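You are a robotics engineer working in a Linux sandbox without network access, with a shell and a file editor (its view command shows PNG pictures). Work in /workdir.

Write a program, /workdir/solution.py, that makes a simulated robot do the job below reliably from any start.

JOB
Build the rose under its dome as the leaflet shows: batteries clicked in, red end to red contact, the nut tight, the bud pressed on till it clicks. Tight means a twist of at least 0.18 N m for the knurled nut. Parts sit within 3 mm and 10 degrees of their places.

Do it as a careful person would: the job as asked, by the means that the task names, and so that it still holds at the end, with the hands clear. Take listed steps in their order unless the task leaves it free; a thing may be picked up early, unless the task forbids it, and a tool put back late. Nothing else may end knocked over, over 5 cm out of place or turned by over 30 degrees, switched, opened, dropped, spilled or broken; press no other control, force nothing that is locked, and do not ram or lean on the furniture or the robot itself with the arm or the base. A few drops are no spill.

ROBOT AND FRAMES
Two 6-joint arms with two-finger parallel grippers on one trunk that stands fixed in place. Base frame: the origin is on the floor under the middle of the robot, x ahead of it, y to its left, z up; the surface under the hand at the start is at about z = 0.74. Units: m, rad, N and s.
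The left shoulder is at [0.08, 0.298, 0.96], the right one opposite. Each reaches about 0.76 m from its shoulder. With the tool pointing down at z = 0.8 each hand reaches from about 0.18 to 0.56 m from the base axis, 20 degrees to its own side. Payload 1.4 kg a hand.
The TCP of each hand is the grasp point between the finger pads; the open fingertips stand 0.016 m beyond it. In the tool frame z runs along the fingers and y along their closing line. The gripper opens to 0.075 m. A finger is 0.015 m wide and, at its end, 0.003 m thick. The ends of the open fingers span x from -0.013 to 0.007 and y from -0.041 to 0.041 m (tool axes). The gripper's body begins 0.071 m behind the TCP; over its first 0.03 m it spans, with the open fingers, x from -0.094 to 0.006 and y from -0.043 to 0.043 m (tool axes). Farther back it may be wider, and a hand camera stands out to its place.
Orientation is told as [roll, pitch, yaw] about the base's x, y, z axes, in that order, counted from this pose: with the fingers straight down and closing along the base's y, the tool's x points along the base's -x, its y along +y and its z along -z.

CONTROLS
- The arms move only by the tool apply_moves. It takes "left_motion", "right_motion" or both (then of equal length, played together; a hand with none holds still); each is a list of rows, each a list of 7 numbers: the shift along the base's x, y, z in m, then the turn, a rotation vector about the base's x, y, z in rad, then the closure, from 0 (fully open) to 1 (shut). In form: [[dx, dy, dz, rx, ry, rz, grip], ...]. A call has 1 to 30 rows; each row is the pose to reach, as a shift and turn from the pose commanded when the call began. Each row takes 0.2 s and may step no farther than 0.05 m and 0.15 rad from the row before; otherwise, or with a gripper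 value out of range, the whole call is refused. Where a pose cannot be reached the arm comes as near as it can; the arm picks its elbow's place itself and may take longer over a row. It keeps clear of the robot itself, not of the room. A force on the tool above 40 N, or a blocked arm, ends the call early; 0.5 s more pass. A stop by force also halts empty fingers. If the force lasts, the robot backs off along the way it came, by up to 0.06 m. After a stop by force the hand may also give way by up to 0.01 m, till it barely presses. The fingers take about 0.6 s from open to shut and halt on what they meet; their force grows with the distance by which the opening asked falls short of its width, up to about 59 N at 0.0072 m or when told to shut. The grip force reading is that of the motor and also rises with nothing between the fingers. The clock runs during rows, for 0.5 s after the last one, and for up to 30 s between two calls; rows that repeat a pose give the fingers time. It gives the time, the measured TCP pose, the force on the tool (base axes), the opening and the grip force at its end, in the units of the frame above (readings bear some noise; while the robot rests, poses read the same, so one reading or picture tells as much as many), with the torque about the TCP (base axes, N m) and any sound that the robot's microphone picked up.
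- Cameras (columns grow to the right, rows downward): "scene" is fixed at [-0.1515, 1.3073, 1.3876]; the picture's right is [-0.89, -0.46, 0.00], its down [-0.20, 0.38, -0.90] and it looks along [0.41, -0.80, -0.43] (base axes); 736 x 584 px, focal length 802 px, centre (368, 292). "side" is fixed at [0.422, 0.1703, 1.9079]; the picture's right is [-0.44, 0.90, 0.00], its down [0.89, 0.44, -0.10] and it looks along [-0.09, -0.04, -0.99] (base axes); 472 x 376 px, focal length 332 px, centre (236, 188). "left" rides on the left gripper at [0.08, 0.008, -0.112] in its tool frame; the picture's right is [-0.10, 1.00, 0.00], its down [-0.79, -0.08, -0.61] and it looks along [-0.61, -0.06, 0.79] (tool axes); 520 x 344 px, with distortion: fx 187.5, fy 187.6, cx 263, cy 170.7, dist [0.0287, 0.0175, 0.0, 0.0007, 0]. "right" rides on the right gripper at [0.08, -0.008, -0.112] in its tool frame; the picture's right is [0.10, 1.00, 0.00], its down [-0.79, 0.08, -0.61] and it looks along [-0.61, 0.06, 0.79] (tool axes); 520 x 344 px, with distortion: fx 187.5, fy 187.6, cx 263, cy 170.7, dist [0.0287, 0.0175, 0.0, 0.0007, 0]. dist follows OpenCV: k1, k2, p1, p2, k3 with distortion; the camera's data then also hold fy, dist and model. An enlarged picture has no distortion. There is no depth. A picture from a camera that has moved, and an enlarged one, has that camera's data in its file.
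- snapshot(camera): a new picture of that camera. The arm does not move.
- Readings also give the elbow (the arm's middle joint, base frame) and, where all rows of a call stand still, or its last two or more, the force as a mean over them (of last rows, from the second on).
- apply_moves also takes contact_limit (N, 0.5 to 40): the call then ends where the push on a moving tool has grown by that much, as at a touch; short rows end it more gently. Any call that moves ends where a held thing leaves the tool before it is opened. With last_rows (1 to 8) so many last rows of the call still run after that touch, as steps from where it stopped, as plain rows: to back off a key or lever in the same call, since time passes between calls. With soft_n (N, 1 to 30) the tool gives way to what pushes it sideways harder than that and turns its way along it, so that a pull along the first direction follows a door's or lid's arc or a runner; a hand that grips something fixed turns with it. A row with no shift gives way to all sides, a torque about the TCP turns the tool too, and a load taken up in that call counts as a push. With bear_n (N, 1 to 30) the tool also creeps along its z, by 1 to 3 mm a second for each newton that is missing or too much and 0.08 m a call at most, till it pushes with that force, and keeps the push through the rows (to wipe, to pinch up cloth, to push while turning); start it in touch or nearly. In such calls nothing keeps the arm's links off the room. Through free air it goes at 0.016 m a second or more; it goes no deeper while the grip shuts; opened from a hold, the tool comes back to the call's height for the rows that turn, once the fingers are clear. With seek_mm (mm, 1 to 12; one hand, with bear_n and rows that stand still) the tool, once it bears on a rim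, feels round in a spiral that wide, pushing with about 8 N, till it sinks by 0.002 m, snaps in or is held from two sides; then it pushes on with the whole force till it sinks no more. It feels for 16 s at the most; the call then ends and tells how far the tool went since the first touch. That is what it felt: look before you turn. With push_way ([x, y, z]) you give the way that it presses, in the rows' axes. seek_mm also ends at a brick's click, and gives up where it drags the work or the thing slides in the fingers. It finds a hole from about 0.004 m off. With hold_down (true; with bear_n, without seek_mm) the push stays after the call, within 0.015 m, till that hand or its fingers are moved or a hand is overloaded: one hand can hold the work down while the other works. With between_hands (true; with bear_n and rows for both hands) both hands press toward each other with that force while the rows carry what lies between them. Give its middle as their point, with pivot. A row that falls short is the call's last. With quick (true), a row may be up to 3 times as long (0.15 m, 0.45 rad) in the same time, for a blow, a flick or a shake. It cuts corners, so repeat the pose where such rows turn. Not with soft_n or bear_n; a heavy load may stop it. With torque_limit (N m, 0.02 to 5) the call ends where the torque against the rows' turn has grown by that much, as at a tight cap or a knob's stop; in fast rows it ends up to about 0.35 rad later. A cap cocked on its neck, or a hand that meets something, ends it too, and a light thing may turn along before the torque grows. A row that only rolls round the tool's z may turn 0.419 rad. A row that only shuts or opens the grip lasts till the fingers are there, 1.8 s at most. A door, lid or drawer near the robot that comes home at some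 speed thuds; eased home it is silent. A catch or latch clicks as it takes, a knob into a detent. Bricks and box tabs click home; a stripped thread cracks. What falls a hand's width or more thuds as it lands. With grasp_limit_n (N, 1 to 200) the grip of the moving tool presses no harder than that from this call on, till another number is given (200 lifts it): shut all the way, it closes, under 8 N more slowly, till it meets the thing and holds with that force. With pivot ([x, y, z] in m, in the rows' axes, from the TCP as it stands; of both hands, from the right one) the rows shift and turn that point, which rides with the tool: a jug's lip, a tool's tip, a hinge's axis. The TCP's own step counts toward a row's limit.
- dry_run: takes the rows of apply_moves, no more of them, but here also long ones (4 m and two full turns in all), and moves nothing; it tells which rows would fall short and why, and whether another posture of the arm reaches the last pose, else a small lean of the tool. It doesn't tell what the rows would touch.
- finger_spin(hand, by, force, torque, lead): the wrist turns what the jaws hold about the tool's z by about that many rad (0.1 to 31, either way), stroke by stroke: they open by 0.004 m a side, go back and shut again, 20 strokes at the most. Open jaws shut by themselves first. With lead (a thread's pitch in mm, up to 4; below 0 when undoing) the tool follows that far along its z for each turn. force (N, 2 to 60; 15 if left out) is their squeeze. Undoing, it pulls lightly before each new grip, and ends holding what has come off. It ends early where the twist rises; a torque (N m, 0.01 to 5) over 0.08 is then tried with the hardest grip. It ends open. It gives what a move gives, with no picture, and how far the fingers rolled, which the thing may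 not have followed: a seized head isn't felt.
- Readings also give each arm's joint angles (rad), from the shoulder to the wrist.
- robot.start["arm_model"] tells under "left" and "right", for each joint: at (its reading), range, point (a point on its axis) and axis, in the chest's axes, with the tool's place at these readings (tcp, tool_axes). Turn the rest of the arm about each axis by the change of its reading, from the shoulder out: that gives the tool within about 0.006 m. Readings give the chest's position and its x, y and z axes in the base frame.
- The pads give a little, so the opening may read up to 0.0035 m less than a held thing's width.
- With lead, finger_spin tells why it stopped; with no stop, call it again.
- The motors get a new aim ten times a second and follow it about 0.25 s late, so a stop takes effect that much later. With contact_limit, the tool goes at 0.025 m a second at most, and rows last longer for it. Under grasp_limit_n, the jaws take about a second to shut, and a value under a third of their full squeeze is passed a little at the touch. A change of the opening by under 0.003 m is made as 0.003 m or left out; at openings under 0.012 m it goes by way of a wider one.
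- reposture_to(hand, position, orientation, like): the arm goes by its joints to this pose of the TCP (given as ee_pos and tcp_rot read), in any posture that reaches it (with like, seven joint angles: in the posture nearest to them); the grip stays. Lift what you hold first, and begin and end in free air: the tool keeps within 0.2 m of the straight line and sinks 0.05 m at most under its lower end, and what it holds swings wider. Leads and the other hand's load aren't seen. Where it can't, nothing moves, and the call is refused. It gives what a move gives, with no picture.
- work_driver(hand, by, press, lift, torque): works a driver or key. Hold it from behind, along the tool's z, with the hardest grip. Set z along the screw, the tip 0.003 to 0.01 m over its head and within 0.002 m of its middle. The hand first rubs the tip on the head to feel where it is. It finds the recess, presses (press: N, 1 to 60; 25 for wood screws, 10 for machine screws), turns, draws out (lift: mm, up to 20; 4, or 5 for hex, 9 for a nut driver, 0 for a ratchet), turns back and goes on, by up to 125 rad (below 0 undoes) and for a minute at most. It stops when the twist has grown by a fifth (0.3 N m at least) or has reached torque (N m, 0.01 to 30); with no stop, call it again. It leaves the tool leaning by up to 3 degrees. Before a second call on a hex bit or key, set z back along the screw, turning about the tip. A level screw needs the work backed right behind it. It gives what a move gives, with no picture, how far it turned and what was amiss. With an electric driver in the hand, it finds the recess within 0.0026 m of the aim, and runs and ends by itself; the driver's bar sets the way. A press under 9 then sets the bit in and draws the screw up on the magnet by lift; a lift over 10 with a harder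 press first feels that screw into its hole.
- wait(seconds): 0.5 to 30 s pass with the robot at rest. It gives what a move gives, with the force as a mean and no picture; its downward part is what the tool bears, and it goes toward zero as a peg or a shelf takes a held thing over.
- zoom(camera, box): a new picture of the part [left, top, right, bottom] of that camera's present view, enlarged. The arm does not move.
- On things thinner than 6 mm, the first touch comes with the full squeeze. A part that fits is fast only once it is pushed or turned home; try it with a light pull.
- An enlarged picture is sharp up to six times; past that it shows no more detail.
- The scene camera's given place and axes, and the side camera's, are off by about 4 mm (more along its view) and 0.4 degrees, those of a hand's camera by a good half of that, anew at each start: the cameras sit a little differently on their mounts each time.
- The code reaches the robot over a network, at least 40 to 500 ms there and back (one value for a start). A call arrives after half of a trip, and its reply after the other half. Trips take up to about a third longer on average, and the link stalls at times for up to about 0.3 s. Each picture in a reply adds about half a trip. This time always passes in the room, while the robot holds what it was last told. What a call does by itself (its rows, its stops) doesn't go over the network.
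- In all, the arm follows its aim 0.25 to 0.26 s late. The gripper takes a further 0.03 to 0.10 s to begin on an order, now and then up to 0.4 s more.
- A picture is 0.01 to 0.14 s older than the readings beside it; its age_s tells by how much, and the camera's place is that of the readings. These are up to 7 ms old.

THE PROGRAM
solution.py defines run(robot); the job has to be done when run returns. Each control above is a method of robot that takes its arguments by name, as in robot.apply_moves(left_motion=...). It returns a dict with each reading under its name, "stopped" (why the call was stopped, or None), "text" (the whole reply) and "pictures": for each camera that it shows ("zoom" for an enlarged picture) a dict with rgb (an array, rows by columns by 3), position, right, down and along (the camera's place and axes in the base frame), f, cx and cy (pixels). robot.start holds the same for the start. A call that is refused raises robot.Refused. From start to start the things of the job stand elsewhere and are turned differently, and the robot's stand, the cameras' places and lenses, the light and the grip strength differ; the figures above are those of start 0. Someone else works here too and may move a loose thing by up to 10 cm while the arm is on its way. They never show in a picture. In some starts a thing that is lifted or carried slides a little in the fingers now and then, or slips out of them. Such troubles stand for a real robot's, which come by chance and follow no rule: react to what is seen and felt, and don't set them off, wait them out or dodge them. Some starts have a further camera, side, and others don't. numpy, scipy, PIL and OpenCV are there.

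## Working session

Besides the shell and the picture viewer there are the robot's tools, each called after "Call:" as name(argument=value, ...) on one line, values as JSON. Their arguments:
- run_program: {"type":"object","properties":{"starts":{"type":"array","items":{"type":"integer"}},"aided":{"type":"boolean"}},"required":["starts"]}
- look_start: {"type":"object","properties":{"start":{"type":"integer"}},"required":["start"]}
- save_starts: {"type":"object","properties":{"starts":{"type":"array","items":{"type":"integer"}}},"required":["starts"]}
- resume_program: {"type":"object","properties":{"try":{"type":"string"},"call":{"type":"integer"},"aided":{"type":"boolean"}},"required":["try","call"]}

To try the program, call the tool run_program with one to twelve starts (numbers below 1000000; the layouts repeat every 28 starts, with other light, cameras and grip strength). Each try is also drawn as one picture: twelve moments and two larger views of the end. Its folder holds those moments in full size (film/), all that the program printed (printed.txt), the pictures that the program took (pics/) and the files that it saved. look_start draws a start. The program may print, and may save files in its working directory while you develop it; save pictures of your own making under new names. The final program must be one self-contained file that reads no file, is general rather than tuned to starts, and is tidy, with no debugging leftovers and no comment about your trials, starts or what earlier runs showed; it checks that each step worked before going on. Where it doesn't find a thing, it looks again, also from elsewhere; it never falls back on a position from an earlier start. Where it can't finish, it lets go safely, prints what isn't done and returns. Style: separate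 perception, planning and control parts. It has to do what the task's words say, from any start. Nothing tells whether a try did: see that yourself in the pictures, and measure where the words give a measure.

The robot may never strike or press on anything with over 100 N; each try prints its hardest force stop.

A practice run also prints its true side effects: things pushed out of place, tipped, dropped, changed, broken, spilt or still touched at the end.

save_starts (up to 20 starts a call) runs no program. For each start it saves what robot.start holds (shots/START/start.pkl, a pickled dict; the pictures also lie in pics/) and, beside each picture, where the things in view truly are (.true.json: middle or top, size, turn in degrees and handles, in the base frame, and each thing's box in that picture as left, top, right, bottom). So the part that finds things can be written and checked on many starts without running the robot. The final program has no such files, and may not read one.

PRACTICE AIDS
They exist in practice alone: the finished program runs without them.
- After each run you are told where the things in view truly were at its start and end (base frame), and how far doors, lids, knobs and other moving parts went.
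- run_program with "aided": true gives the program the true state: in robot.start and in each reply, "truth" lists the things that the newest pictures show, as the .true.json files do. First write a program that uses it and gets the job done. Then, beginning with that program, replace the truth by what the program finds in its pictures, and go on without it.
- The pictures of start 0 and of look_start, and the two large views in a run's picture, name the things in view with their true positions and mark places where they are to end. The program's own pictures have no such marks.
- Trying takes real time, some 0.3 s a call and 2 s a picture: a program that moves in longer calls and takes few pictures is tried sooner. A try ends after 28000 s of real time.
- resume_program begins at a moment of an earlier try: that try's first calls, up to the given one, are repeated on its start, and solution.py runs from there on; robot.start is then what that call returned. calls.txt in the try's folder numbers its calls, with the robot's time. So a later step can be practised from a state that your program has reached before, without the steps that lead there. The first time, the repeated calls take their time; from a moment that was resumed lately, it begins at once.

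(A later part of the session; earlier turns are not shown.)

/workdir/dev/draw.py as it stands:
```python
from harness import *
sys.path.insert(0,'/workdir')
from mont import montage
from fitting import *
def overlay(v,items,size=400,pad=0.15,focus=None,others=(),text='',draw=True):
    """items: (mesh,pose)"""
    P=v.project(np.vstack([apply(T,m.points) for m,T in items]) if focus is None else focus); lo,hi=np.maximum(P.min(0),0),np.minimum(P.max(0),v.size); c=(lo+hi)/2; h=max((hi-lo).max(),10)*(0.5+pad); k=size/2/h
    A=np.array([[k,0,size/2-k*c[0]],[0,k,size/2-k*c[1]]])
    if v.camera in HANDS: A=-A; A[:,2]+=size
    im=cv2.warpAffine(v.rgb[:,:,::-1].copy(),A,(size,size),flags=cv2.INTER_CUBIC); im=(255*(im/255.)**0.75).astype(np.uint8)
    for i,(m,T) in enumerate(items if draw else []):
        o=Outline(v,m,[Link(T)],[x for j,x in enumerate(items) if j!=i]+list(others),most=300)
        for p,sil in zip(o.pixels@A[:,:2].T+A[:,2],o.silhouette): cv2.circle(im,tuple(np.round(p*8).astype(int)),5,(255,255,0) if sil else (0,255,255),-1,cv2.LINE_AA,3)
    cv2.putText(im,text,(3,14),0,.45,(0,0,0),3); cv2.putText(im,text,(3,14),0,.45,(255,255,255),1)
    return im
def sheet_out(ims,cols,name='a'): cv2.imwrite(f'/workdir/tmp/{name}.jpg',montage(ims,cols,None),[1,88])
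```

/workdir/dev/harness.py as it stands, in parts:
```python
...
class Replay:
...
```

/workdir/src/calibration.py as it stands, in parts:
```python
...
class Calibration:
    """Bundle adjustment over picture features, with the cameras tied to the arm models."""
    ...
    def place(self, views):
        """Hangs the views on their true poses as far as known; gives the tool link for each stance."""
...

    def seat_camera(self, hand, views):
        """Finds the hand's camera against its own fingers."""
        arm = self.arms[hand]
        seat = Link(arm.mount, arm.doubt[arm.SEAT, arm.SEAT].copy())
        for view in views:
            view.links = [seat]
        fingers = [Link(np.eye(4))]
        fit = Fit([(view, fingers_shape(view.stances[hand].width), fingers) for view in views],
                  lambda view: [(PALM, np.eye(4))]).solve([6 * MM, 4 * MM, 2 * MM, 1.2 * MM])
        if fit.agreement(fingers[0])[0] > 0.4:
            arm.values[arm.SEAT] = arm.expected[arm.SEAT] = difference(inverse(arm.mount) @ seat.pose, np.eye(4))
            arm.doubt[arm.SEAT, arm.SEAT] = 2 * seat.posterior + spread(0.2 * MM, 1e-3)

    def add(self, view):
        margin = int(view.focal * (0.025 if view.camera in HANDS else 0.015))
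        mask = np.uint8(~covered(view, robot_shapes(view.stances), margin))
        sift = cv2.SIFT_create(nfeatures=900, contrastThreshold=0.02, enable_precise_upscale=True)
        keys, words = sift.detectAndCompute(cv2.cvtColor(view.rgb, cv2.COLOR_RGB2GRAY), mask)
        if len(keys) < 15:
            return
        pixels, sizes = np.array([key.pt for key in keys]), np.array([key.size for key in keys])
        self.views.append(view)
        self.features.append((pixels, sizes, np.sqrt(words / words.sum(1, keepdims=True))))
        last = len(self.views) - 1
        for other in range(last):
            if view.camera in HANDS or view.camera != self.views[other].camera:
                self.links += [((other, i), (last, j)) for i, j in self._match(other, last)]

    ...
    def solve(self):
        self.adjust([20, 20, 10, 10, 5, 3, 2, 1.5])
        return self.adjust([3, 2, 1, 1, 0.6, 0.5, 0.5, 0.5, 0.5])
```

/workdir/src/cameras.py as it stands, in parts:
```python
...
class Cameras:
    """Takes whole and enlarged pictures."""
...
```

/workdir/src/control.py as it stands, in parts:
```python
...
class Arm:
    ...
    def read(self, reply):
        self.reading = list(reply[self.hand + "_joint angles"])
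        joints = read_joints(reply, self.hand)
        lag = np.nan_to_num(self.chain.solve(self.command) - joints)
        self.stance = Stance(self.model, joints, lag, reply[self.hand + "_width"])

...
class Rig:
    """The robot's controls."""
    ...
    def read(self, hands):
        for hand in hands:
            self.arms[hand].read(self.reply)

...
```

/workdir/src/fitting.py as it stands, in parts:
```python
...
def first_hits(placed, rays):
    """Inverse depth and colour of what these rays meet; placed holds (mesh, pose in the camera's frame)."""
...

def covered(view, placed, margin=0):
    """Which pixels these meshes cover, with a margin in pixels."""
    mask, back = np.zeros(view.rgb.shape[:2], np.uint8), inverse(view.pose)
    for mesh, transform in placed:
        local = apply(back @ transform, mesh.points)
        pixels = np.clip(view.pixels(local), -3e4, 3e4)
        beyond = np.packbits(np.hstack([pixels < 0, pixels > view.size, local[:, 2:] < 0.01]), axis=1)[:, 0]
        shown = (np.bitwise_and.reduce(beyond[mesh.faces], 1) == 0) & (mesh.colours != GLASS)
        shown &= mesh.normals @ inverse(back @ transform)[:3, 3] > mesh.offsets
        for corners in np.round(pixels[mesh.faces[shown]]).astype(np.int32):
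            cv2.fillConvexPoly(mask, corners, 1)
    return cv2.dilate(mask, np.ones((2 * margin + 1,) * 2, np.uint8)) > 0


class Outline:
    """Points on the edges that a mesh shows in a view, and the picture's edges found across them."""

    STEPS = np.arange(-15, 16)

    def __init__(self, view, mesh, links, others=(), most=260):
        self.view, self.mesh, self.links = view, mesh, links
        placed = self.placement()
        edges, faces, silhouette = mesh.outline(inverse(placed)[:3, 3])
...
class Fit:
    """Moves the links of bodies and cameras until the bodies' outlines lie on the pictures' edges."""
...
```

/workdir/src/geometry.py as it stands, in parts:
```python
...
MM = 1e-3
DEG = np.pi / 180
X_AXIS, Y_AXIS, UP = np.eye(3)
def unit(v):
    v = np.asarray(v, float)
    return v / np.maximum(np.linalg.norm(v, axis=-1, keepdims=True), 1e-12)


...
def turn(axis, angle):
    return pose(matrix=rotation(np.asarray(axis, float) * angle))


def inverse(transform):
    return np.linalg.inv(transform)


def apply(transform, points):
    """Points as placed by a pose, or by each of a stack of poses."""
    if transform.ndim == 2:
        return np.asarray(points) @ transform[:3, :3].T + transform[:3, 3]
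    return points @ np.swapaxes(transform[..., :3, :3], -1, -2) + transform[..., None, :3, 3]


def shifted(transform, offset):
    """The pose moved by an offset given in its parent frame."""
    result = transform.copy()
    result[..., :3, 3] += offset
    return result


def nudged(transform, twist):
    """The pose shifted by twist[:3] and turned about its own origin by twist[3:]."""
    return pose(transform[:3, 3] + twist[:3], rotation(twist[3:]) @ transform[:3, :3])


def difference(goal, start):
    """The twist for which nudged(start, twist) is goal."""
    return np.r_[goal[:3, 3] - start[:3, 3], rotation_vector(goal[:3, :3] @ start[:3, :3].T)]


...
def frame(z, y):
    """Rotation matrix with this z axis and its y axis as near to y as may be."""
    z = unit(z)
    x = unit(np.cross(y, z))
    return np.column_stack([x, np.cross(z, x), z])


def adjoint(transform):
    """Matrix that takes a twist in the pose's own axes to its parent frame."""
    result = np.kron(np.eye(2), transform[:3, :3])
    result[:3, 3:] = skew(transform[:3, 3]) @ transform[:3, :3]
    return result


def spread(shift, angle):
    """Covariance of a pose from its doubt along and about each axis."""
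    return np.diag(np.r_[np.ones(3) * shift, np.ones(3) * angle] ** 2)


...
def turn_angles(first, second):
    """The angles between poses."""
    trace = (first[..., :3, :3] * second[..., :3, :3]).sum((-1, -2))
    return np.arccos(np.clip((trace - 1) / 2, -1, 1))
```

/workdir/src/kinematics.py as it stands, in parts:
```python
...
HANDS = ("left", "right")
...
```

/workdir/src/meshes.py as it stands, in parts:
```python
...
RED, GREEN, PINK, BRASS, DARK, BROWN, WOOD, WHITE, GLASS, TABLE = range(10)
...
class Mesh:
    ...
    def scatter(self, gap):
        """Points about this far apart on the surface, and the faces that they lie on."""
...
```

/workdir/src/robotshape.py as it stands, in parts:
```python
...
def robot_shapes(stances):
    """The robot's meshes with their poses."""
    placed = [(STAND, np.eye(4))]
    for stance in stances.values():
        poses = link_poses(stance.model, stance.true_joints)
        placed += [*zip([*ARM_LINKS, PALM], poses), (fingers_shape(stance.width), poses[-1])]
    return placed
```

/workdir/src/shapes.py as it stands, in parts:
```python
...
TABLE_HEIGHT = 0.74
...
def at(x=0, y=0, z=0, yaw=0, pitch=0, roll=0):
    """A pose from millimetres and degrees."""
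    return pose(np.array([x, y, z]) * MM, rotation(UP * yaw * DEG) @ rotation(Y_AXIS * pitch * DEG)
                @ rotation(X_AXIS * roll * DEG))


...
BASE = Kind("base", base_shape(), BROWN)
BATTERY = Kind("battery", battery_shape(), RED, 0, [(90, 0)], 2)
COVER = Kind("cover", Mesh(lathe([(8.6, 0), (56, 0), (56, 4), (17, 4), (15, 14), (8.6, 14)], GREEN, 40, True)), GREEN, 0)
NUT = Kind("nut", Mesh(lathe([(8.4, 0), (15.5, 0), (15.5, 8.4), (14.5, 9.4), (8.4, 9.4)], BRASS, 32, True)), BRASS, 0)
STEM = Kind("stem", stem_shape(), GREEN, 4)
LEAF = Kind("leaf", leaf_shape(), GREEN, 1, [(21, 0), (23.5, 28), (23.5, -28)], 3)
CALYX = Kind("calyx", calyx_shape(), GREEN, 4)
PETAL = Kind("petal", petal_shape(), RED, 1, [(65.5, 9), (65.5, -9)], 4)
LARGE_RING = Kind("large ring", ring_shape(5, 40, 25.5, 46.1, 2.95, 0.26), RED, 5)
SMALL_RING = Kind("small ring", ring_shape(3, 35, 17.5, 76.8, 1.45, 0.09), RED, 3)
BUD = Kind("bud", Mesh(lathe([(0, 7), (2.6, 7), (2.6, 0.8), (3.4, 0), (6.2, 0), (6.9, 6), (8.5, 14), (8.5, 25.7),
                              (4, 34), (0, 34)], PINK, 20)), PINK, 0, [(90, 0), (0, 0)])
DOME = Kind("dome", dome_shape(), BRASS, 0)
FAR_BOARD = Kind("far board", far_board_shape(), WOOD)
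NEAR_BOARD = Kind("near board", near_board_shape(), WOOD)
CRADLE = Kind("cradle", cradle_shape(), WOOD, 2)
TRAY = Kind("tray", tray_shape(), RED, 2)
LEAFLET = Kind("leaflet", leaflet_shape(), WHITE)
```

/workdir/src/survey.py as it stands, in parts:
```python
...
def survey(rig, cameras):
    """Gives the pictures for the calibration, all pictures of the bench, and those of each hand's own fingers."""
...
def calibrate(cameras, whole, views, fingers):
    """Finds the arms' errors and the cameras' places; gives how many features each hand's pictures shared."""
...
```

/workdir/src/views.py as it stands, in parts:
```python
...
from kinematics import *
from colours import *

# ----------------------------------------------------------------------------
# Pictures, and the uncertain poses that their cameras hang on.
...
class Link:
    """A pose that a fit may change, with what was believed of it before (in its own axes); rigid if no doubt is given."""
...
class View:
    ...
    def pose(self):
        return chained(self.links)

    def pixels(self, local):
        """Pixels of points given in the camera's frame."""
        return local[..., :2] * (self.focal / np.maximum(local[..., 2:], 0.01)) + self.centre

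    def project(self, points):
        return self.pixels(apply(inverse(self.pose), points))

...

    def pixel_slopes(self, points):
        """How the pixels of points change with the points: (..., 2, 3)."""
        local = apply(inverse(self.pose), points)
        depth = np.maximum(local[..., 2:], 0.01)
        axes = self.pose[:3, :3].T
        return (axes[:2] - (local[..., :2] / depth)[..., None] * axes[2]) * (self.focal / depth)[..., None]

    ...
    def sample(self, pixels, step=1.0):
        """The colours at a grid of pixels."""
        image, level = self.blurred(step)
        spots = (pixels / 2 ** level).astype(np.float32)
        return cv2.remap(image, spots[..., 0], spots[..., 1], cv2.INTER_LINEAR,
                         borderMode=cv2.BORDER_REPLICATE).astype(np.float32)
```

```bash
cd /workdir; export OMP_NUM_THREADS=1
cat > src/spotting.py <<'E'
from functools import lru_cache
import cv2
import numpy as np
from geometry import *
from meshes import *
from shapes import *
from views import *
from fitting import *

# ----------------------------------------------------------------------------
# Finding a part without knowing its pose: colour votes, then silhouettes, then edges.
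# ----------------------------------------------------------------------------


def votes(views, points):
    """For each point, the share of the views that see each colour there."""
    flat = points.reshape(-1, 3)
    totals, weights = np.zeros((len(flat), TABLE + 1), np.float32), np.zeros(len(flat), np.float32)
    for view in views:
        local = apply(inverse(view.pose), flat)
        pixels = view.pixels(local)
        seen = np.flatnonzero(view.inside(pixels) & (local[:, 2] > 0.05))
        columns, rows = np.round(pixels[seen]).astype(int).T
        sharpness = np.minimum(view.focal * MM / np.linalg.norm(local[seen], axis=1), 1)
        weight = sharpness ** 2 * ~view.hidden[rows, columns]
        totals[seen] += view.palette(view.pyramid[0][rows, columns]) * weight[:, None]
        weights[seen] += weight
    return (totals / (weights[:, None] + 0.3)).reshape(*points.shape[:-1], -1)


class Chart:
    """Colour votes over a stretch of the bench; rows run along x and columns along y."""

    CELL = 4 * MM

    def __init__(self, views, low, high):
        self.views, self.low, self.levels = views, np.array(low), {}
        self.grid = np.stack(np.meshgrid(*[np.arange(a, b, self.CELL) for a, b in zip(low, high)], [0], indexing="ij"),
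                             -1)[:, :, 0]

    def shares(self, colours, heights):
        """The best vote for these colours at any of these heights, in millimetres, over the table."""
        for height in set(heights) - set(self.levels):
            self.levels[height] = votes(self.views, self.grid + (TABLE_HEIGHT + height * MM) * UP)
        return np.max([self.levels[height][..., colours].sum(-1) for height in heights], 0)

    def under(self, points, margin=0):
        """Which cells lie within the hull of these points, seen from above."""
        hull = cv2.convexHull(np.round((points[:, :2] - self.low)[:, ::-1] / self.CELL * 16).astype(np.int32))
        mask = cv2.fillConvexPoly(np.zeros(self.grid.shape[:2], np.uint8), hull, 1, shift=4)
        return cv2.dilate(mask, np.ones((2 * int(round(margin / self.CELL)) + 1,) * 2, np.uint8)) > 0

    def peak(self, shares):
        cell = np.unravel_index(shares.argmax(), shares.shape)
        return self.grid[cell] + TABLE_HEIGHT * UP, shares[cell]

    def footprint(self, kind, shares, yaws):
        """The upright pose at which this kind's footprint best fits these votes, and how well."""
        size = int(kind.mesh.radius / self.CELL) + 6
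        frame_chart = Chart([], [-size * self.CELL] * 2, [(size + 0.5) * self.CELL] * 2)
        found = []
        for yaw in yaws:
            points = apply(turn(UP, yaw), kind.mesh.points)
            inside = frame_chart.under(points)
            ring = frame_chart.under(points, 12 * MM) & ~inside
            kernel = np.float32(inside / inside.sum() - ring / ring.sum())
            spot, score = self.peak(cv2.filter2D(shares, -1, kernel, borderType=cv2.BORDER_CONSTANT))
            found.append((pose(spot) @ turn(UP, yaw), score))
        return max(found, key=lambda entry: entry[1])


def best_views(views, spot, radius, count):
    """Sharp views of a spot from differing sides."""
    marks = spot + radius * np.vstack([np.eye(3), -np.eye(3)]) * 0.7
    ways = np.array([view.pose[:3, 3] - spot for view in views])
    worth = np.array([min(view.focal * MM / np.linalg.norm(way), 2) * view.shows(marks).mean() ** 3
                      for view, way in zip(views, ways)])
    ways = unit(ways)
    worth *= np.clip(ways[:, 2] * 2, 0.3, 1)
    chosen = []
    while len(chosen) < count and worth.max() > 0.05:
        chosen.append(worth.argmax())
        worth *= 1 - np.exp((ways @ ways[chosen[-1]] - 1) / 0.1)
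    return [views[index] for index in chosen]


@lru_cache
def attitudes(kind):
    """The kind's mesh in every way that it may lie, with its middle at the origin."""
    if kind.symmetry == 1:
        tilts = [(np.arccos(1 - (2 * k + 1) / 90) / DEG, 137.5 * k) for k in range(90)]
    else:
        tilts = [(pitch, 0) for pitch in range(0, 181, 15)]
    matrices = [rest[:3, :3] for rest in kind.rests] + [(at(pitch=pitch) @ at(yaw=spin))[:3, :3] for pitch, spin in tilts]
    return np.array([at(yaw=yaw) @ pose(matrix=matrix) @ pose(-kind.mesh.middle)
                     for matrix in matrices for yaw in range(0, 360, 18)])


class Patch:
    """What a view shows round a spot, seen square on, with known things left out."""

    def __init__(self, view, spot, cell, half, colours, scenery):
        eye = view.pose[:3, 3]
        self.spot, self.cell, self.half, self.distance = spot, cell, half, np.linalg.norm(spot - eye)
        self.axes = frame(spot - eye, view.pose[:3, 1])
        steps = np.arange(-half, half + 1) * cell
        grid = spot + steps[:, None, None] * self.axes[:, 0] + steps[None, :, None] * self.axes[:, 1]
        chances = view.palette(view.sample(view.project(grid), cell * view.focal / self.distance))
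        back = inverse(view.pose)
        local = apply(back, grid.reshape(-1, 3))
        nearness, met = first_hits([(mesh, back @ placed) for mesh, placed in scenery], local / local[:, 2:])
        blocked = (nearness * (local[:, 2] - 15 * MM) > 1) | np.isin(met, colours)
        self.open = view.shows(grid) & ~blocked.reshape(grid.shape[:2])
        self.chances = chances[..., colours]

    def cells(self, offsets):
        """The cells, from the middle one, of points at these offsets from the spot."""
        local = offsets @ self.axes.astype(np.float32)
        return np.rint(local[..., :2] / (self.cell * (1 + local[..., 2:] / self.distance))).astype(np.int32)

    def gains(self, clouds, channels, shifts, size):
        """How much colour each cloud of points explains at each shift, less what it claims wrongly."""
        side, count = 2 * size + 1, self.chances.shape[2]
        cells = np.clip(self.cells(clouds) + size, 0, side - 1)
        masks = np.zeros((len(clouds), count, side, side), np.float32)
        masks[np.arange(len(clouds))[:, None], channels, cells[..., 0], cells[..., 1]] = 1
        corners, which = np.unique(np.clip(self.cells(shifts) + self.half - size, 0, 2 * (self.half - size)),
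                                   axis=0, return_inverse=True)
        evidence = np.float32((2 * self.chances - 1) * self.open[..., None])
        windows = np.lib.stride_tricks.sliding_window_view(evidence, (side, side), (0, 1))[corners[:, 0], corners[:, 1]]
        return (masks.reshape(len(clouds), -1) @ windows.reshape(len(corners), -1).T)[:, which.ravel()]


def likely_poses(kind, spot, views, scenery, count=4):
    """The differing poses near this spot on the table whose silhouettes suit the views best."""
    mesh, lying = kind.mesh, attitudes(kind)
    cell = max(1.4 * MM, mesh.radius / 16)
    points, faces = mesh.scatter(cell * 0.9)
    colours, channels = np.unique(mesh.colours[faces], return_inverse=True)
    clouds = apply(lying, points).astype(np.float32)
    heights = -clouds[..., 2].min(1)
    centre = np.r_[spot[:2], TABLE_HEIGHT + heights.mean()]
    sideways = np.arange(-21, 22, 3) * MM
    levels = np.arange(heights.min() - MM, heights.max() + 19 * MM, 3 * MM)
    shifts = np.stack(np.meshgrid(sideways, sideways, levels - heights.mean()), -1).reshape(-1, 3)
    size = int(mesh.radius / cell) + 1
    half = size + int(np.linalg.norm(shifts, axis=1).max() / cell)
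    gains = sum(Patch(view, centre, cell, half, colours, scenery).gains(clouds, channels, shifts, size) for view in views)
    lift = shifts[:, 2] + heights.mean() - heights[:, None]
    gains[(lift < -3 * MM) | (lift > 19 * MM)] = -np.inf
    best, places = gains.max(1), centre + shifts[gains.argmax(1)]
    poses, floor = [], 0.75 * best.max()
    while len(poses) < count and best.max() > max(floor, 0):
        index = best.argmax()
        poses.append(shifted(lying[index], places[index]))
        apart = turn_angles(lying, lying[index]) if kind.symmetry == 1 else np.arccos(
            np.clip(lying[:, :3, 2] @ lying[index, :3, 2], -1, 1))
        best[apart < 40 * DEG] = -np.inf
    return poses


def free_link(kind, transform, shift, angle):
    """A link for a loose part that turns about the part's middle; a round part gets no spin."""
    about = adjoint(pose(kind.mesh.middle))
    return Link(transform, about @ spread(shift, [angle, angle, angle if kind.symmetry else 1e-4]) @ about.T)


def fit_part(kind, transform, views, scenery, reaches=(4 * MM, 2.5 * MM, 1.5 * MM)):
    """The pose that fits the pictures' edges, and the share of the outline that does."""
    link = free_link(kind, transform, 6 * MM, 15 * DEG)
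    links = [link]
    fit = Fit([(view, kind.mesh, links) for view in views], lambda view: scenery + view.robot).solve(reaches)
    return link.pose, fit.agreement(link)[0]


def spun_to_marks(kind, transform, views):
    """The pose turned about its axis so that its marks of other colours lie where the views show them."""
    points, faces = kind.mesh.scatter(2 * MM)
    colours = kind.mesh.colours[faces]
    marked = (colours != kind.colour) & (kind.mesh.normals[faces, 2] > -0.5)
    poses = np.array([transform @ turn(UP, spin) for spin in np.arange(0, 2 * np.pi / kind.symmetry, 3 * DEG)])
    shares = votes(views, apply(poses, points[marked]))
    return poses[sum(shares[:, colours[marked] == colour, colour].mean(1) for colour in set(colours[marked])).argmax()]
E
python - <<'E'
s=open('src/views.py').read()
s=s.replace('''    def pixel_slopes(''','''    def shows(self, points):
        """Which points lie in the picture, and not where the robot is."""
        local = apply(inverse(self.pose), points)
        pixels = self.pixels(local)
        columns, rows = np.moveaxis(np.clip(np.round(pixels), 0, self.size - 1).astype(int), -1, 0)
        return self.inside(pixels) & (local[..., 2] > 0.03) & ~self.hidden[rows, columns]

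    def pixel_slopes(''')
s=s.replace('''    def pixels(self, local):''','''    @cached_property
    def robot(self):
        return robot_shapes(self.stances)

    @cached_property
    def hidden(self):
        return self.covered(self.robot, 3)

    def covered(self, placed, margin=0):
        """Which pixels these meshes cover, with a margin in pixels."""
        mask, back = np.zeros(self.rgb.shape[:2], np.uint8), inverse(self.pose)
        for mesh, transform in placed:
            local = apply(back @ transform, mesh.points)
            pixels = np.clip(self.pixels(local), -3e4, 3e4)
            beyond = np.packbits(np.hstack([pixels < 0, pixels > self.size, local[:, 2:] < 0.01]), axis=1)[:, 0]
            shown = (np.bitwise_and.reduce(beyond[mesh.faces], 1) == 0) & (mesh.colours != GLASS)
            shown &= mesh.normals @ inverse(back @ transform)[:3, 3] > mesh.offsets
            for corners in np.round(pixels[mesh.faces[shown]]).astype(np.int32):
                cv2.fillConvexPoly(mask, corners, 1)
        return cv2.dilate(mask, np.ones((2 * margin + 1,) * 2, np.uint8)) > 0

    def pixels(self, local):''')
s=s.replace("from colours import *\n","from colours import *\nfrom robotshape import *\n")
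open('src/views.py','w').write(s)
s=open('src/fitting.py').read()
i=s.index('def covered('); j=s.index('class Outline')
open('src/fitting.py','w').write(s[:i]+s[j:])
s=open('src/calibration.py').read()
s=s.replace("~covered(view, robot_shapes(view.stances), margin)","~view.covered(robot_shapes(view.stances), margin)")
s=s.replace('''    def seat_camera(''','''    def pin(self, views):
        """Hangs the views rigidly on their poses as far as known."""
        self.place(views)
        for view in views:
            view.links = [Link(view.pose)]
            view.forget()

    def level(self, bench):
        """Moves the arms and cameras as one, so that what was found at this pose lies at the origin."""
        back = inverse(bench)
        for arm in self.arms.values():
            foot = pose(arm.chain.foot)
            arm.values[arm.FOOT] = difference(back @ arm.foot @ foot, foot)
        for view in {view.camera: view for view in self.views if view.camera not in HANDS}.values():
            self.fixed[view.camera] = difference(back @ nudged(view.given, self.fixed[view.camera]), view.given)
        self.points = apply(back, self.points)

    def seat_camera(''')
open('src/calibration.py','w').write(s)
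s=open('src/views.py').read()
s=s.replace('''    def covered(self''','''    def forget(self):
        """Drops what was worked out from an earlier calibration."""
        for name in ("robot", "hidden"):
            self.__dict__.pop(name, None)

    def covered(self''')
open('src/views.py','w').write(s)
E
cat > src/bench.py <<'E'
import cv2
import numpy as np
from geometry import *
from shapes import *
from fitting import *
from spotting import *

# ----------------------------------------------------------------------------
# What lies where on the bench.
# ----------------------------------------------------------------------------
BENCH_LOW, BENCH_HIGH = (0.14, -0.76), (0.88, 0.92)
ROUND, SLIGHT, ANY = [0], np.arange(-45, 46, 3) * DEG, np.arange(0, 180, 5) * DEG
# kind, its colours, the height at which they are looked for, the yaws to try
FLAT_THINGS = [(BASE, [BROWN, DARK, BRASS], 22, ROUND), (COVER, [GREEN], 4, ROUND), (TRAY, [RED], 12, ANY),
               (NEAR_BOARD, [WOOD], 12, SLIGHT), (FAR_BOARD, [WOOD], 12, SLIGHT), (CRADLE, [WOOD], 12, ANY)]
SMALL_PARTS = {RED: [BATTERY, PETAL, LARGE_RING, SMALL_RING], GREEN: [LEAF, CALYX], PINK: [BUD], BRASS: [NUT]}
PART_HEIGHTS = [4, 12, 22, 34]


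class Thing:
    def __init__(self, kind, transform):
        self.kind, self.pose = kind, transform

    @property
    def shape(self):
        return self.kind.mesh, self.pose

    @property
    def points(self):
        return apply(self.pose, self.kind.mesh.points)

    @property
    def middle(self):
        return apply(self.pose, self.kind.mesh.middle)


def upright_link(transform):
    return Link(transform, spread([10 * MM, 10 * MM, 0.2 * MM], [1e-3, 1e-3, 10 * DEG]))


class Bench:
    """The table top and the things found on it."""

    def __init__(self):
        self.things, self.corners = [], None

    def of(self, kind):
        return [thing for thing in self.things if thing.kind is kind]

    def lacks(self, kind):
        return len(self.of(kind)) < kind.count

    def scenery(self, spot, *without):
        """The shapes that may hide, or show behind, something at this spot."""
        return [thing.shape for thing in self.things if thing not in without
                and np.linalg.norm(thing.middle - spot) < thing.kind.mesh.radius + 0.15]

    def free_cells(self, chart, kinds):
        """The cells over the table that nothing of these kinds covers."""
        free = chart.under(self.corners)
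        for thing in self.things:
            if thing.kind in kinds:
                free &= ~chart.under(thing.points, 4 * MM)
        return free

    def find_table(self, chart):
        bare = cv2.morphologyEx(np.uint8(chart.shares([TABLE], [0]) > 0.5), cv2.MORPH_OPEN, np.ones((3, 3), np.uint8))
        _, labels, sizes, _ = cv2.connectedComponentsWithStats(bare)
        cells = chart.grid[labels == 1 + sizes[1:, cv2.CC_STAT_AREA].argmax()]
        self.corners = cv2.convexHull(np.float32(cells[:, :2]))[:, 0]

    def find_leaflet(self, features, views):
        """The leaning plane that holds most of the picture features, and the white stretch of it."""
        features = features[(features[:, 2] > TABLE_HEIGHT + 0.03) & (abs(features[:, 1]) < 0.65)]
        planes = np.array([at(yaw=yaw, pitch=30) for yaw in range(-60, 61)])
        depths = planes[:, :3, 0] @ (features - TABLE_HEIGHT * UP).T
        counts = (abs(depths[:, :, None] - depths[:, None]) < 4 * MM).sum(2)
        if counts.max(initial=0) >= 10:
            index, point = np.unravel_index(counts.argmax(), counts.shape)
            heading = at(yaw=index - 60)
            edge = pose(TABLE_HEIGHT * UP) @ heading @ pose([depths[index, point] / np.cos(30 * DEG), 0, 0])
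            along = np.arange(-1, 1, 5 * MM)
            sheet_points = np.stack(np.meshgrid([0], along, np.arange(0.01, 0.29, 0.01)), -1)[:, 0]
            white = votes(views, apply(edge @ at(pitch=30), sheet_points))[..., WHITE].mean(1)
            middle = along[np.convolve(white, np.ones(86), "same").argmax()]
            self.things.append(Thing(LEAFLET, edge @ pose([0, middle, 0])))

    def find_flat_things(self, chart):
        """Gives the pose of the table that these things stand on, against where it should be."""
        found = []
        for kind, colours, height, yaws in FLAT_THINGS:
            if self.lacks(kind):
                shares = chart.shares(colours, [height]) * self.free_cells(chart, [thing.kind for thing in self.things])
                transform, score = chart.footprint(kind, shares, yaws)
                if score > 0.3:
                    found.append(Thing(kind, transform))
                    self.things.append(found[-1])
        boards = self.of(NEAR_BOARD) + self.of(FAR_BOARD)
        for board, transform in zip(boards, sorted((board.pose for board in boards), key=lambda pose: pose[0, 3])):
            board.pose = transform
        centre = pose([0.45, 0, TABLE_HEIGHT])
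        table = Link(centre, spread([1e-5, 1e-5, 5 * MM], [0.01, 0.01, 1e-5]))
        chains = {thing: [table, upright_link(inverse(centre) @ thing.pose)] for thing in found}
        Fit([(view, thing.kind.mesh, links) for thing, links in chains.items()
             for view in best_views(chart.views, thing.middle, thing.kind.mesh.radius / 2, 7)],
            lambda view: view.robot).solve([9 * MM, 5 * MM, 2.5 * MM, 1.5 * MM])
        for thing, links in chains.items():
            thing.pose = centre @ links[1].pose
        return table.pose @ inverse(centre)

    def find_tall_things(self, chart):
        """The dome is told by its knob, and the stem by its top."""
        for kind, heights, foot in ((DOME, [174], 0), (STEM, [60, 90], 3)):
            if self.lacks(kind):
                shares = np.mean([chart.shares([kind.colour], [height]) for height in heights], 0)
                spot, share = chart.peak(cv2.GaussianBlur(shares, (0, 0), 0.7) * self.free_cells(chart, [LEAFLET, BASE, COVER]))
                top = spot + heights[-1] * MM * UP
                views = best_views(chart.views, top, 0.03, 7)
                links = [upright_link(pose(spot + foot * MM * UP))]
                fit = Fit([(view, kind.mesh, links) for view in views], lambda view: self.scenery(spot) + view.robot)
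                print(kind.name, share)
                if share > 0.2 and fit.solve([5 * MM, 2.5 * MM, 1.5 * MM]).agreement(links[0])[0] > 0.2:
                    self.things.append(Thing(kind, links[0].pose))

    def identify(self, spot, kinds, views):
        """The thing of one of these kinds that suits this spot best, and how well."""
        views, scenery = best_views(views, spot + 15 * MM * UP, 0.04, 6), self.scenery(spot)
        tried = [(None, 0.0)]
        for kind in kinds:
            for guess in likely_poses(kind, spot, views, scenery) if len(views) >= 2 else ():
                transform, agreement = fit_part(kind, guess, views, scenery)
                tried.append((Thing(kind, transform), agreement))
        print(spot[:2], [(t.kind.name, round(float(a), 2)) for t, a in sorted(tried[1:], key=lambda e: -e[1])[:5]])
        return max(tried, key=lambda entry: entry[1])

    def find_small_parts(self, chart):
        for colour, kinds in SMALL_PARTS.items():
            shares = cv2.GaussianBlur(chart.shares([colour], PART_HEIGHTS), (0, 0), 1)
            shares *= self.free_cells(chart, [LEAFLET, BASE, COVER, TRAY, STEM, *kinds])
            while any(map(self.lacks, kinds)) and shares.max() > 0.25:
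                spot = chart.peak(shares)[0]
                thing, agreement = self.identify(spot, list(filter(self.lacks, kinds)), chart.views)
                shares[chart.under(spot[None], 12 * MM)] = 0
                if agreement > 0.45:
                    self.things.append(thing)
                    shares[chart.under(thing.points, 8 * MM)] = 0
E
cat > dev/t_det.py <<'E'
from draw import *
import json
from calibration import *
from control import *
from cameras import *
from survey import *
from bench import *
NAMES={'dome base':BASE,'battery cover':COVER,'rose stem':STEM,'rose leaf':LEAF,'rose calyx':CALYX,'outer petal':PETAL,'large petal ring':LARGE_RING,'small petal ring':SMALL_RING,'clear dome':DOME,'battery':BATTERY}
def truth(start):
    out={}
    for f in glob.glob(f'/workdir/shots/{start%28}/pics/*.true.json'):
        for t in json.load(open(f))['things']: out[t['name'],tuple(t['centre'])]=t
    return [t for t in out.values() if t['name'] in NAMES]
def load(run):
    robot=Replay(run); cal=Calibration(); rig=Rig(robot,cal.arms); cams=Cameras(rig,cal)
    whole,views,fingers=survey(rig,cams); good=calibrate(cams,whole,views,fingers); cal.pin(views)
    return cal,rig,cams,views,fingers
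if __name__=='__main__':
  ims=[]
  for run in sys.argv[1:]:
    cal,rig,cams,views,fingers=load(run); T=[time.time()]; print('==',run)
    b=Bench(); chart=Chart(views,BENCH_LOW,BENCH_HIGH); b.find_table(chart); b.find_leaflet(cal.points,views); T.append(time.time())
    tab=b.find_flat_things(chart); print('table',difference(tab@pose([.45,0,.74]),pose([.45,0,.74]))*1e3); cal.level(tab); cal.pin(views); T.append(time.time())
    chart=Chart(views,BENCH_LOW,BENCH_HIGH); b.find_tall_things(chart); T.append(time.time()); b.find_small_parts(chart); T.append(time.time())
    for t in b.of(BASE)+b.of(CALYX): t.pose=spun_to_marks(t.kind,t.pose,best_views(views,t.middle,t.kind.mesh.radius,8))
    print('times',np.diff(T).round(1))
    tr=truth(int(run.split('start')[1]))
    for t in b.things:
        c=[x for x in tr if NAMES[x['name']] is t.kind]; s=''
        if c:
            x=min(c,key=lambda x:np.linalg.norm(x['centre']-t.middle)); s=f"off {((t.middle-x['centre'])*1e3).round(0)} true yaw {x['yaw']} tilt {x['tilt']}"
        print(f"{t.kind.name:11s}",t.middle.round(3),'yaw %.0f tilt %.0f low %.1f'%(np.arctan2(t.pose[1,0],t.pose[0,0])/DEG,np.arccos(min(1,t.pose[2,2]))/DEG,(t.points[:,2].min()-.74)*1e3),s)
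        vs=best_views(views,t.middle,t.kind.mesh.radius,2)
        ims+=[overlay(v,[t.shape],240,others=b.scenery(t.middle,t),text=t.kind.name) for v in vs]
  sheet_out(ims,8)
E
cd dev; time timeout 500 python t_det.py 011_start0
```

```text
== 011_start0
table [-0.     -0.     -7.093   2.4837  2.5304  0.0001]
dome 0.8483152
stem 0.66191256
[0.272 0.58 ] [('large ring', 0.58), ('large ring', 0.49), ('large ring', 0.49), ('large ring', 0.44), ('petal', 0.4)]
[0.596 0.484] [('petal', 0.52), ('petal', 0.52), ('petal', 0.44), ('petal', 0.44), ('small ring', 0.36)]
[0.376 0.432] [('petal', 0.88), ('petal', 0.63), ('petal', 0.62), ('petal', 0.58), ('small ring', 0.41)]
[0.564 0.136] [('small ring', 0.84), ('small ring', 0.59), ('small ring', 0.54), ('small ring', 0.5), ('petal', 0.42)]
[0.28  0.064] [('petal', 0.75), ('petal', 0.52), ('petal', 0.48), ('petal', 0.46)]
[0.608 0.536] [('petal', 0.83), ('petal', 0.56)]
[0.476 0.696] [('battery', 0.14)]
[0.476 0.68 ] [('battery', 0.24), ('battery', 0.12)]
[0.456 0.772] [('battery', 0.14)]
[0.476 0.712] [('battery', 0.12)]
[0.364 0.68 ] [('battery', 0.13)]
[0.476 0.664] [('battery', 0.19)]
[0.364 0.708] [('battery', 0.23), ('battery', 0.22), ('battery', 0.11)]
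[ 0.488 -0.084] []
[0.48  0.728] [('battery', 0.22)]
[0.316 0.56 ] []
[0.368 0.752] [('battery', 0.15)]
[0.368 0.724] [('battery', 0.14), ('battery', 0.12)]
[0.424 0.776] []
[0.408 0.776] []
[0.44  0.776] []
[0.36  0.468] []
[0.48  0.744] [('battery', 0.26)]
[0.572 0.508] []
[0.392 0.776] []
[0.3   0.548] []
[0.572 0.54 ] []
[0.356 0.768] []
[0.476 0.648] [('battery', 0.19)]
[0.576 0.56 ] []
[0.544 0.   ] []
[0.428 0.64 ] [('battery', 0.18), ('battery', 0.16)]
[0.404 0.64 ] []
[0.556 0.516] []
[0.584 0.524] []
[0.444 0.64 ] [('battery', 0.13)]
[0.376 0.776] []
[0.572 0.108] []
[0.272 0.62 ] []
[0.46 0.64] []
[0.592 0.564] []
[0.388 0.64 ] []
[0.472 0.772] []
[0.364 0.664] [('battery', 0.17)]
[0.568 0.492] []
[0.324 0.576] []
[ 0.484 -0.068] []
[0.572 0.164] []
[0.352 0.452] []
[0.316 0.544] []
[0.308 0.5  ] [('calyx', 0.85), ('calyx', 0.73), ('calyx', 0.71), ('calyx', 0.66), ('leaf', 0.36)]
[0.264 0.212] [('leaf', 0.84), ('leaf', 0.49), ('leaf', 0.48), ('leaf', 0.4)]
[0.216 0.488] [('leaf', 0.87), ('leaf', 0.5)]
[0.256 0.372] [('leaf', 0.84), ('leaf', 0.79), ('leaf', 0.5), ('leaf', 0.47)]
[0.576 0.268] [('bud', 0.8), ('bud', 0.7)]
[ 0.576 -0.108] []
[ 0.564 -0.092] []
[ 0.56  -0.108] []
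[ 0.552 -0.076] []
[ 0.548 -0.092] []
[ 0.58  -0.092] []
times [ 0.9  2.6  1.8 23.9]
leaflet     [0.747 0.126 0.878] yaw 5 tilt 0 low 0.0 
base        [0.429 0.107 0.767] yaw -96 tilt 0 low -0.0 off [-6. -3.  0.] true yaw -95.0 tilt 0
cover       [ 0.324 -0.191  0.747] yaw -2 tilt 0 low 0.0 off [-7. -4.  0.] true yaw 110.0 tilt 0
tray        [0.422 0.708 0.752] yaw -1 tilt 0 low 0.2 
near board  [0.305 0.396 0.753] yaw -0 tilt 0 low -0.5 
far board   [0.469 0.394 0.754] yaw 1 tilt 0 low -0.2 
cradle      [ 0.294 -0.029  0.748] yaw -0 tilt 0 low -0.1 
dome        [ 0.504 -0.224  0.832] yaw -16 tilt 0 low 0.4 off [-6. -5.  1.] true yaw -50.0 tilt 0
stem        [0.439 0.283 0.799] yaw -3 tilt 0 low 3.0 off [-6. -3. -0.] true yaw -89.0 tilt 0
large ring  [0.281 0.585 0.783] yaw 159 tilt 160 low 15.1 off [-8. -1. 23.] true yaw 100.0 tilt 0
petal       [0.603 0.494 0.743] yaw -112 tilt 65 low -1.0 off [-9. -0. -1.] true yaw -141.0 tilt 66
petal       [0.385 0.443 0.743] yaw -83 tilt 66 low -1.2 off [-6. -2. -1.] true yaw -83.0 tilt 66
small ring  [0.558 0.136 0.758] yaw 82 tilt 1 low 0.6 off [-6. -4.  1.] true yaw -157.0 tilt 0
petal       [0.285 0.065 0.744] yaw 88 tilt 66 low -0.2 off [-6. -3.  0.] true yaw 89.0 tilt 66
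petal       [0.616 0.531 0.741] yaw 80 tilt 59 low -2.4 off [-4. -3. -3.] true yaw 78.0 tilt 60
calyx       [0.308 0.494 0.77 ] yaw -24 tilt 179 low 20.4 off [-5. -2.  9.] true yaw -114.0 tilt 0
leaf        [0.266 0.206 0.745] yaw 106 tilt 23 low -0.1 off [-6. -2.  0.] true yaw 107.0 tilt 24
leaf        [0.219 0.493 0.744] yaw -115 tilt 23 low -1.3 off [-5. -2. -1.] true yaw -115.0 tilt 24
leaf        [0.264 0.376 0.755] yaw -165 tilt 27 low 7.4 off [-6. -2.  0.] true yaw -164.0 tilt 28
bud         [0.576 0.27  0.747] yaw 132 tilt 91 low -1.6 
real	0m34.285s
user	0m32.929s
sys	0m1.921s
```

```bash
cd /workdir/dev; export OMP_NUM_THREADS=1; cat > t_x.py <<'E'
from t_det import *
ims=[]
for run,spots in (('011_start0',[(.567,-.10),(.505,-.085),(.546,.022),(.289,.586),(.61,.5)]),('012_start15',[(.395,-.27),(.292,-.134)])):
    cal,rig,cams,views,fingers=load(run)
    for s in spots:
        c=np.r_[s,.745]; vs=best_views(views,c,.04,6); row=[]
        for v in vs:
            ax=frame(c-v.pose[:3,3],v.pose[:3,1]); st=np.arange(-75,75)*.0006
            g=c+st[None,:,None]*ax[:,0]+st[:,None,None]*ax[:,1]; rgb=v.sample(v.project(g),1); ch=v.palette(rgb)
            pal=np.array([(0,0,255),(0,255,0),(200,150,255),(0,255,255),(255,0,0),(20,60,120),(60,160,220),(255,255,255),(0,0,0),(110,110,110)])
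            ims+=[np.uint8(rgb[:,:,::-1]),np.uint8(ch@pal)]
sheet_out(ims,12)
E
timeout 300 python t_x.py
```

```text
(no output)
```

View /workdir/tmp/a.jpg

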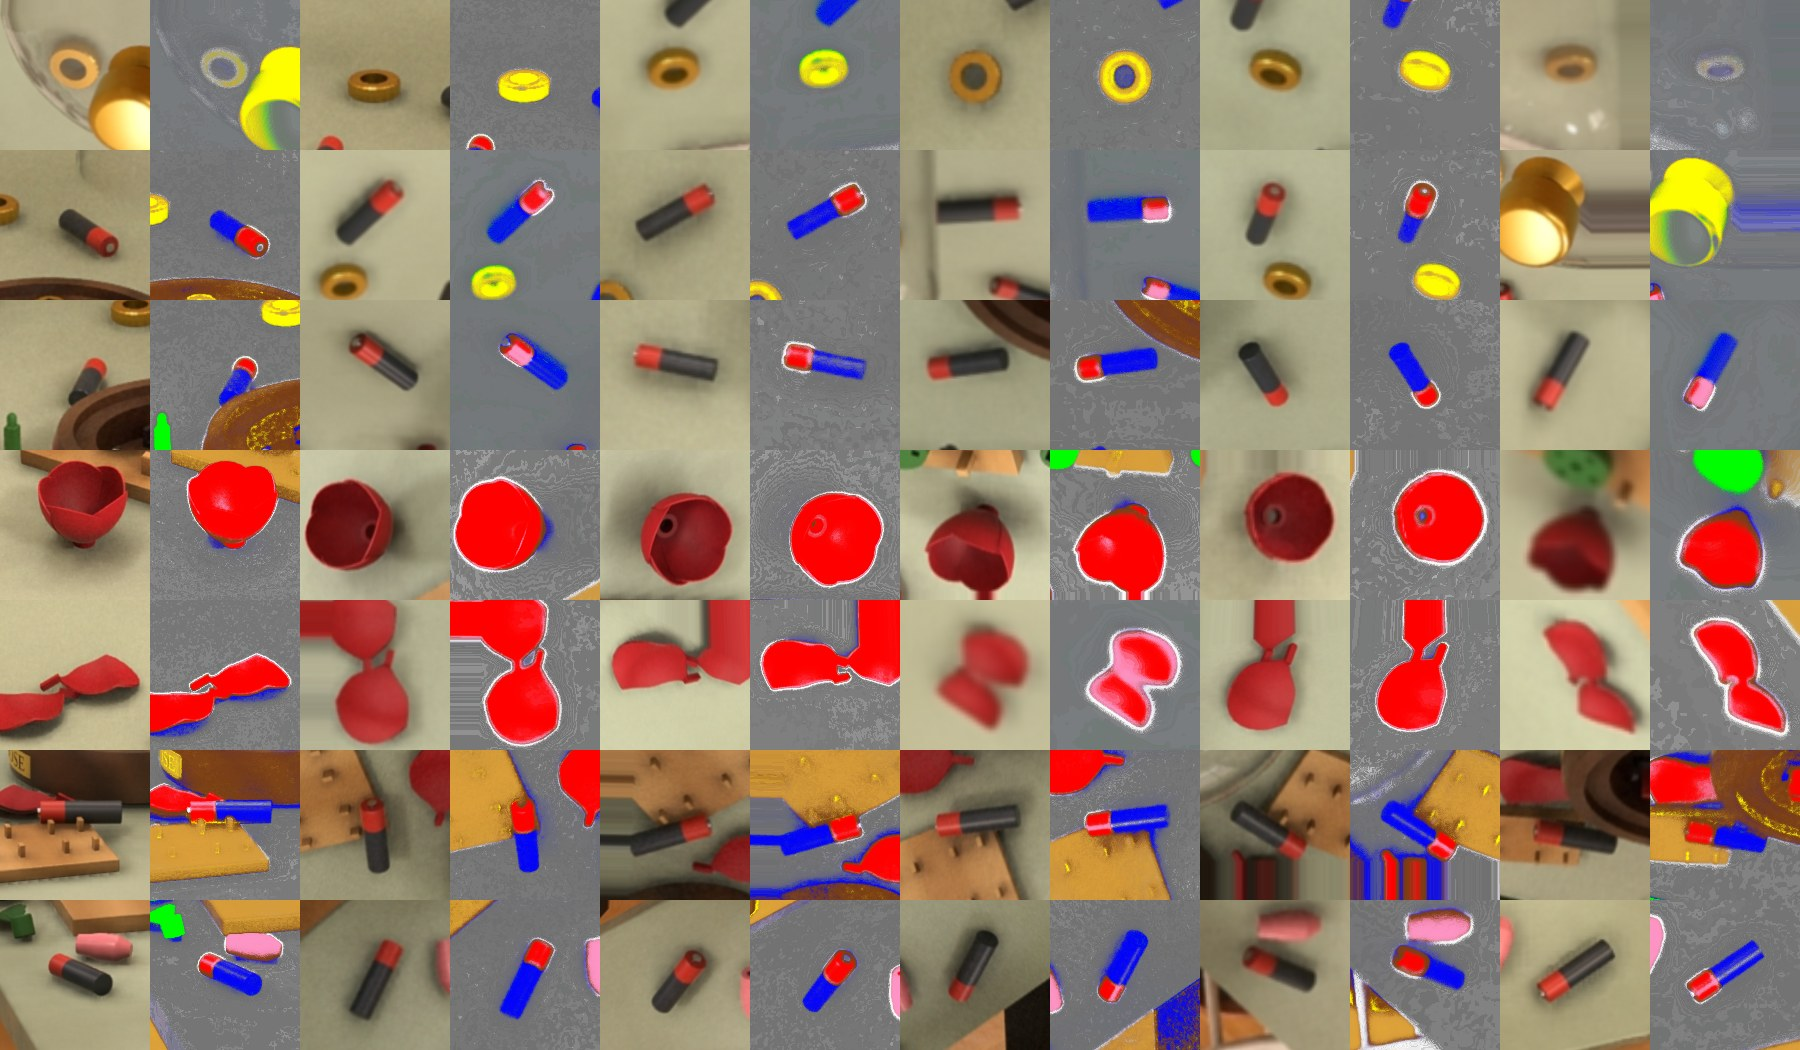

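```bash
cd /workdir/dev; export OMP_NUM_THREADS=1; cat > t_x.py <<'E'
from t_det import *
import spotting
cal,rig,cams,views,fingers=load('011_start0')
b=Bench(); chart=Chart(views,BENCH_LOW,BENCH_HIGH); b.find_table(chart); tab=b.find_flat_things(chart); cal.level(tab); cal.pin(views)
ims=[]
g0=Patch.gains
def g(self,clouds,channels,shifts,size):
    r=g0(self,clouds,channels,shifts,size); print(r.max().round(),end=' '); ims.append(cv2.resize(np.uint8(np.dstack([self.chances.sum(-1).clip(0,1)]*2+[self.open])*255),(200,200),interpolation=0)); return r
Patch.gains=g
for kind,s in ((NUT,(.56,-.10)),(BATTERY,(.488,-.084)),(LARGE_RING,(.272,.58))):
    spot=np.r_[s,.74]; vs=best_views(views,spot+.015*UP,.04,6); P=likely_poses(kind,spot,vs,b.scenery(spot)); print([(apply(p,kind.mesh.middle).round(3),p[2,2].round(2)) for p in P])
sheet_out(ims,6)
E
timeout 300 python t_x.py
```

```text
267.0 97.0 41.0 -39.0 109.0 0.0 []
-50.0 -26.0 -4.0 -3.0 -74.0 -43.0 []
345.0 418.0 385.0 318.0 350.0 173.0 [(array([0.281, 0.58 , 0.768]), np.float64(0.71)), (array([0.287, 0.589, 0.774]), np.float64(-0.5)), (array([0.287, 0.586, 0.771]), np.float64(-0.26)), (array([0.281, 0.586, 0.78 ]), np.float64(-0.97))]
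```

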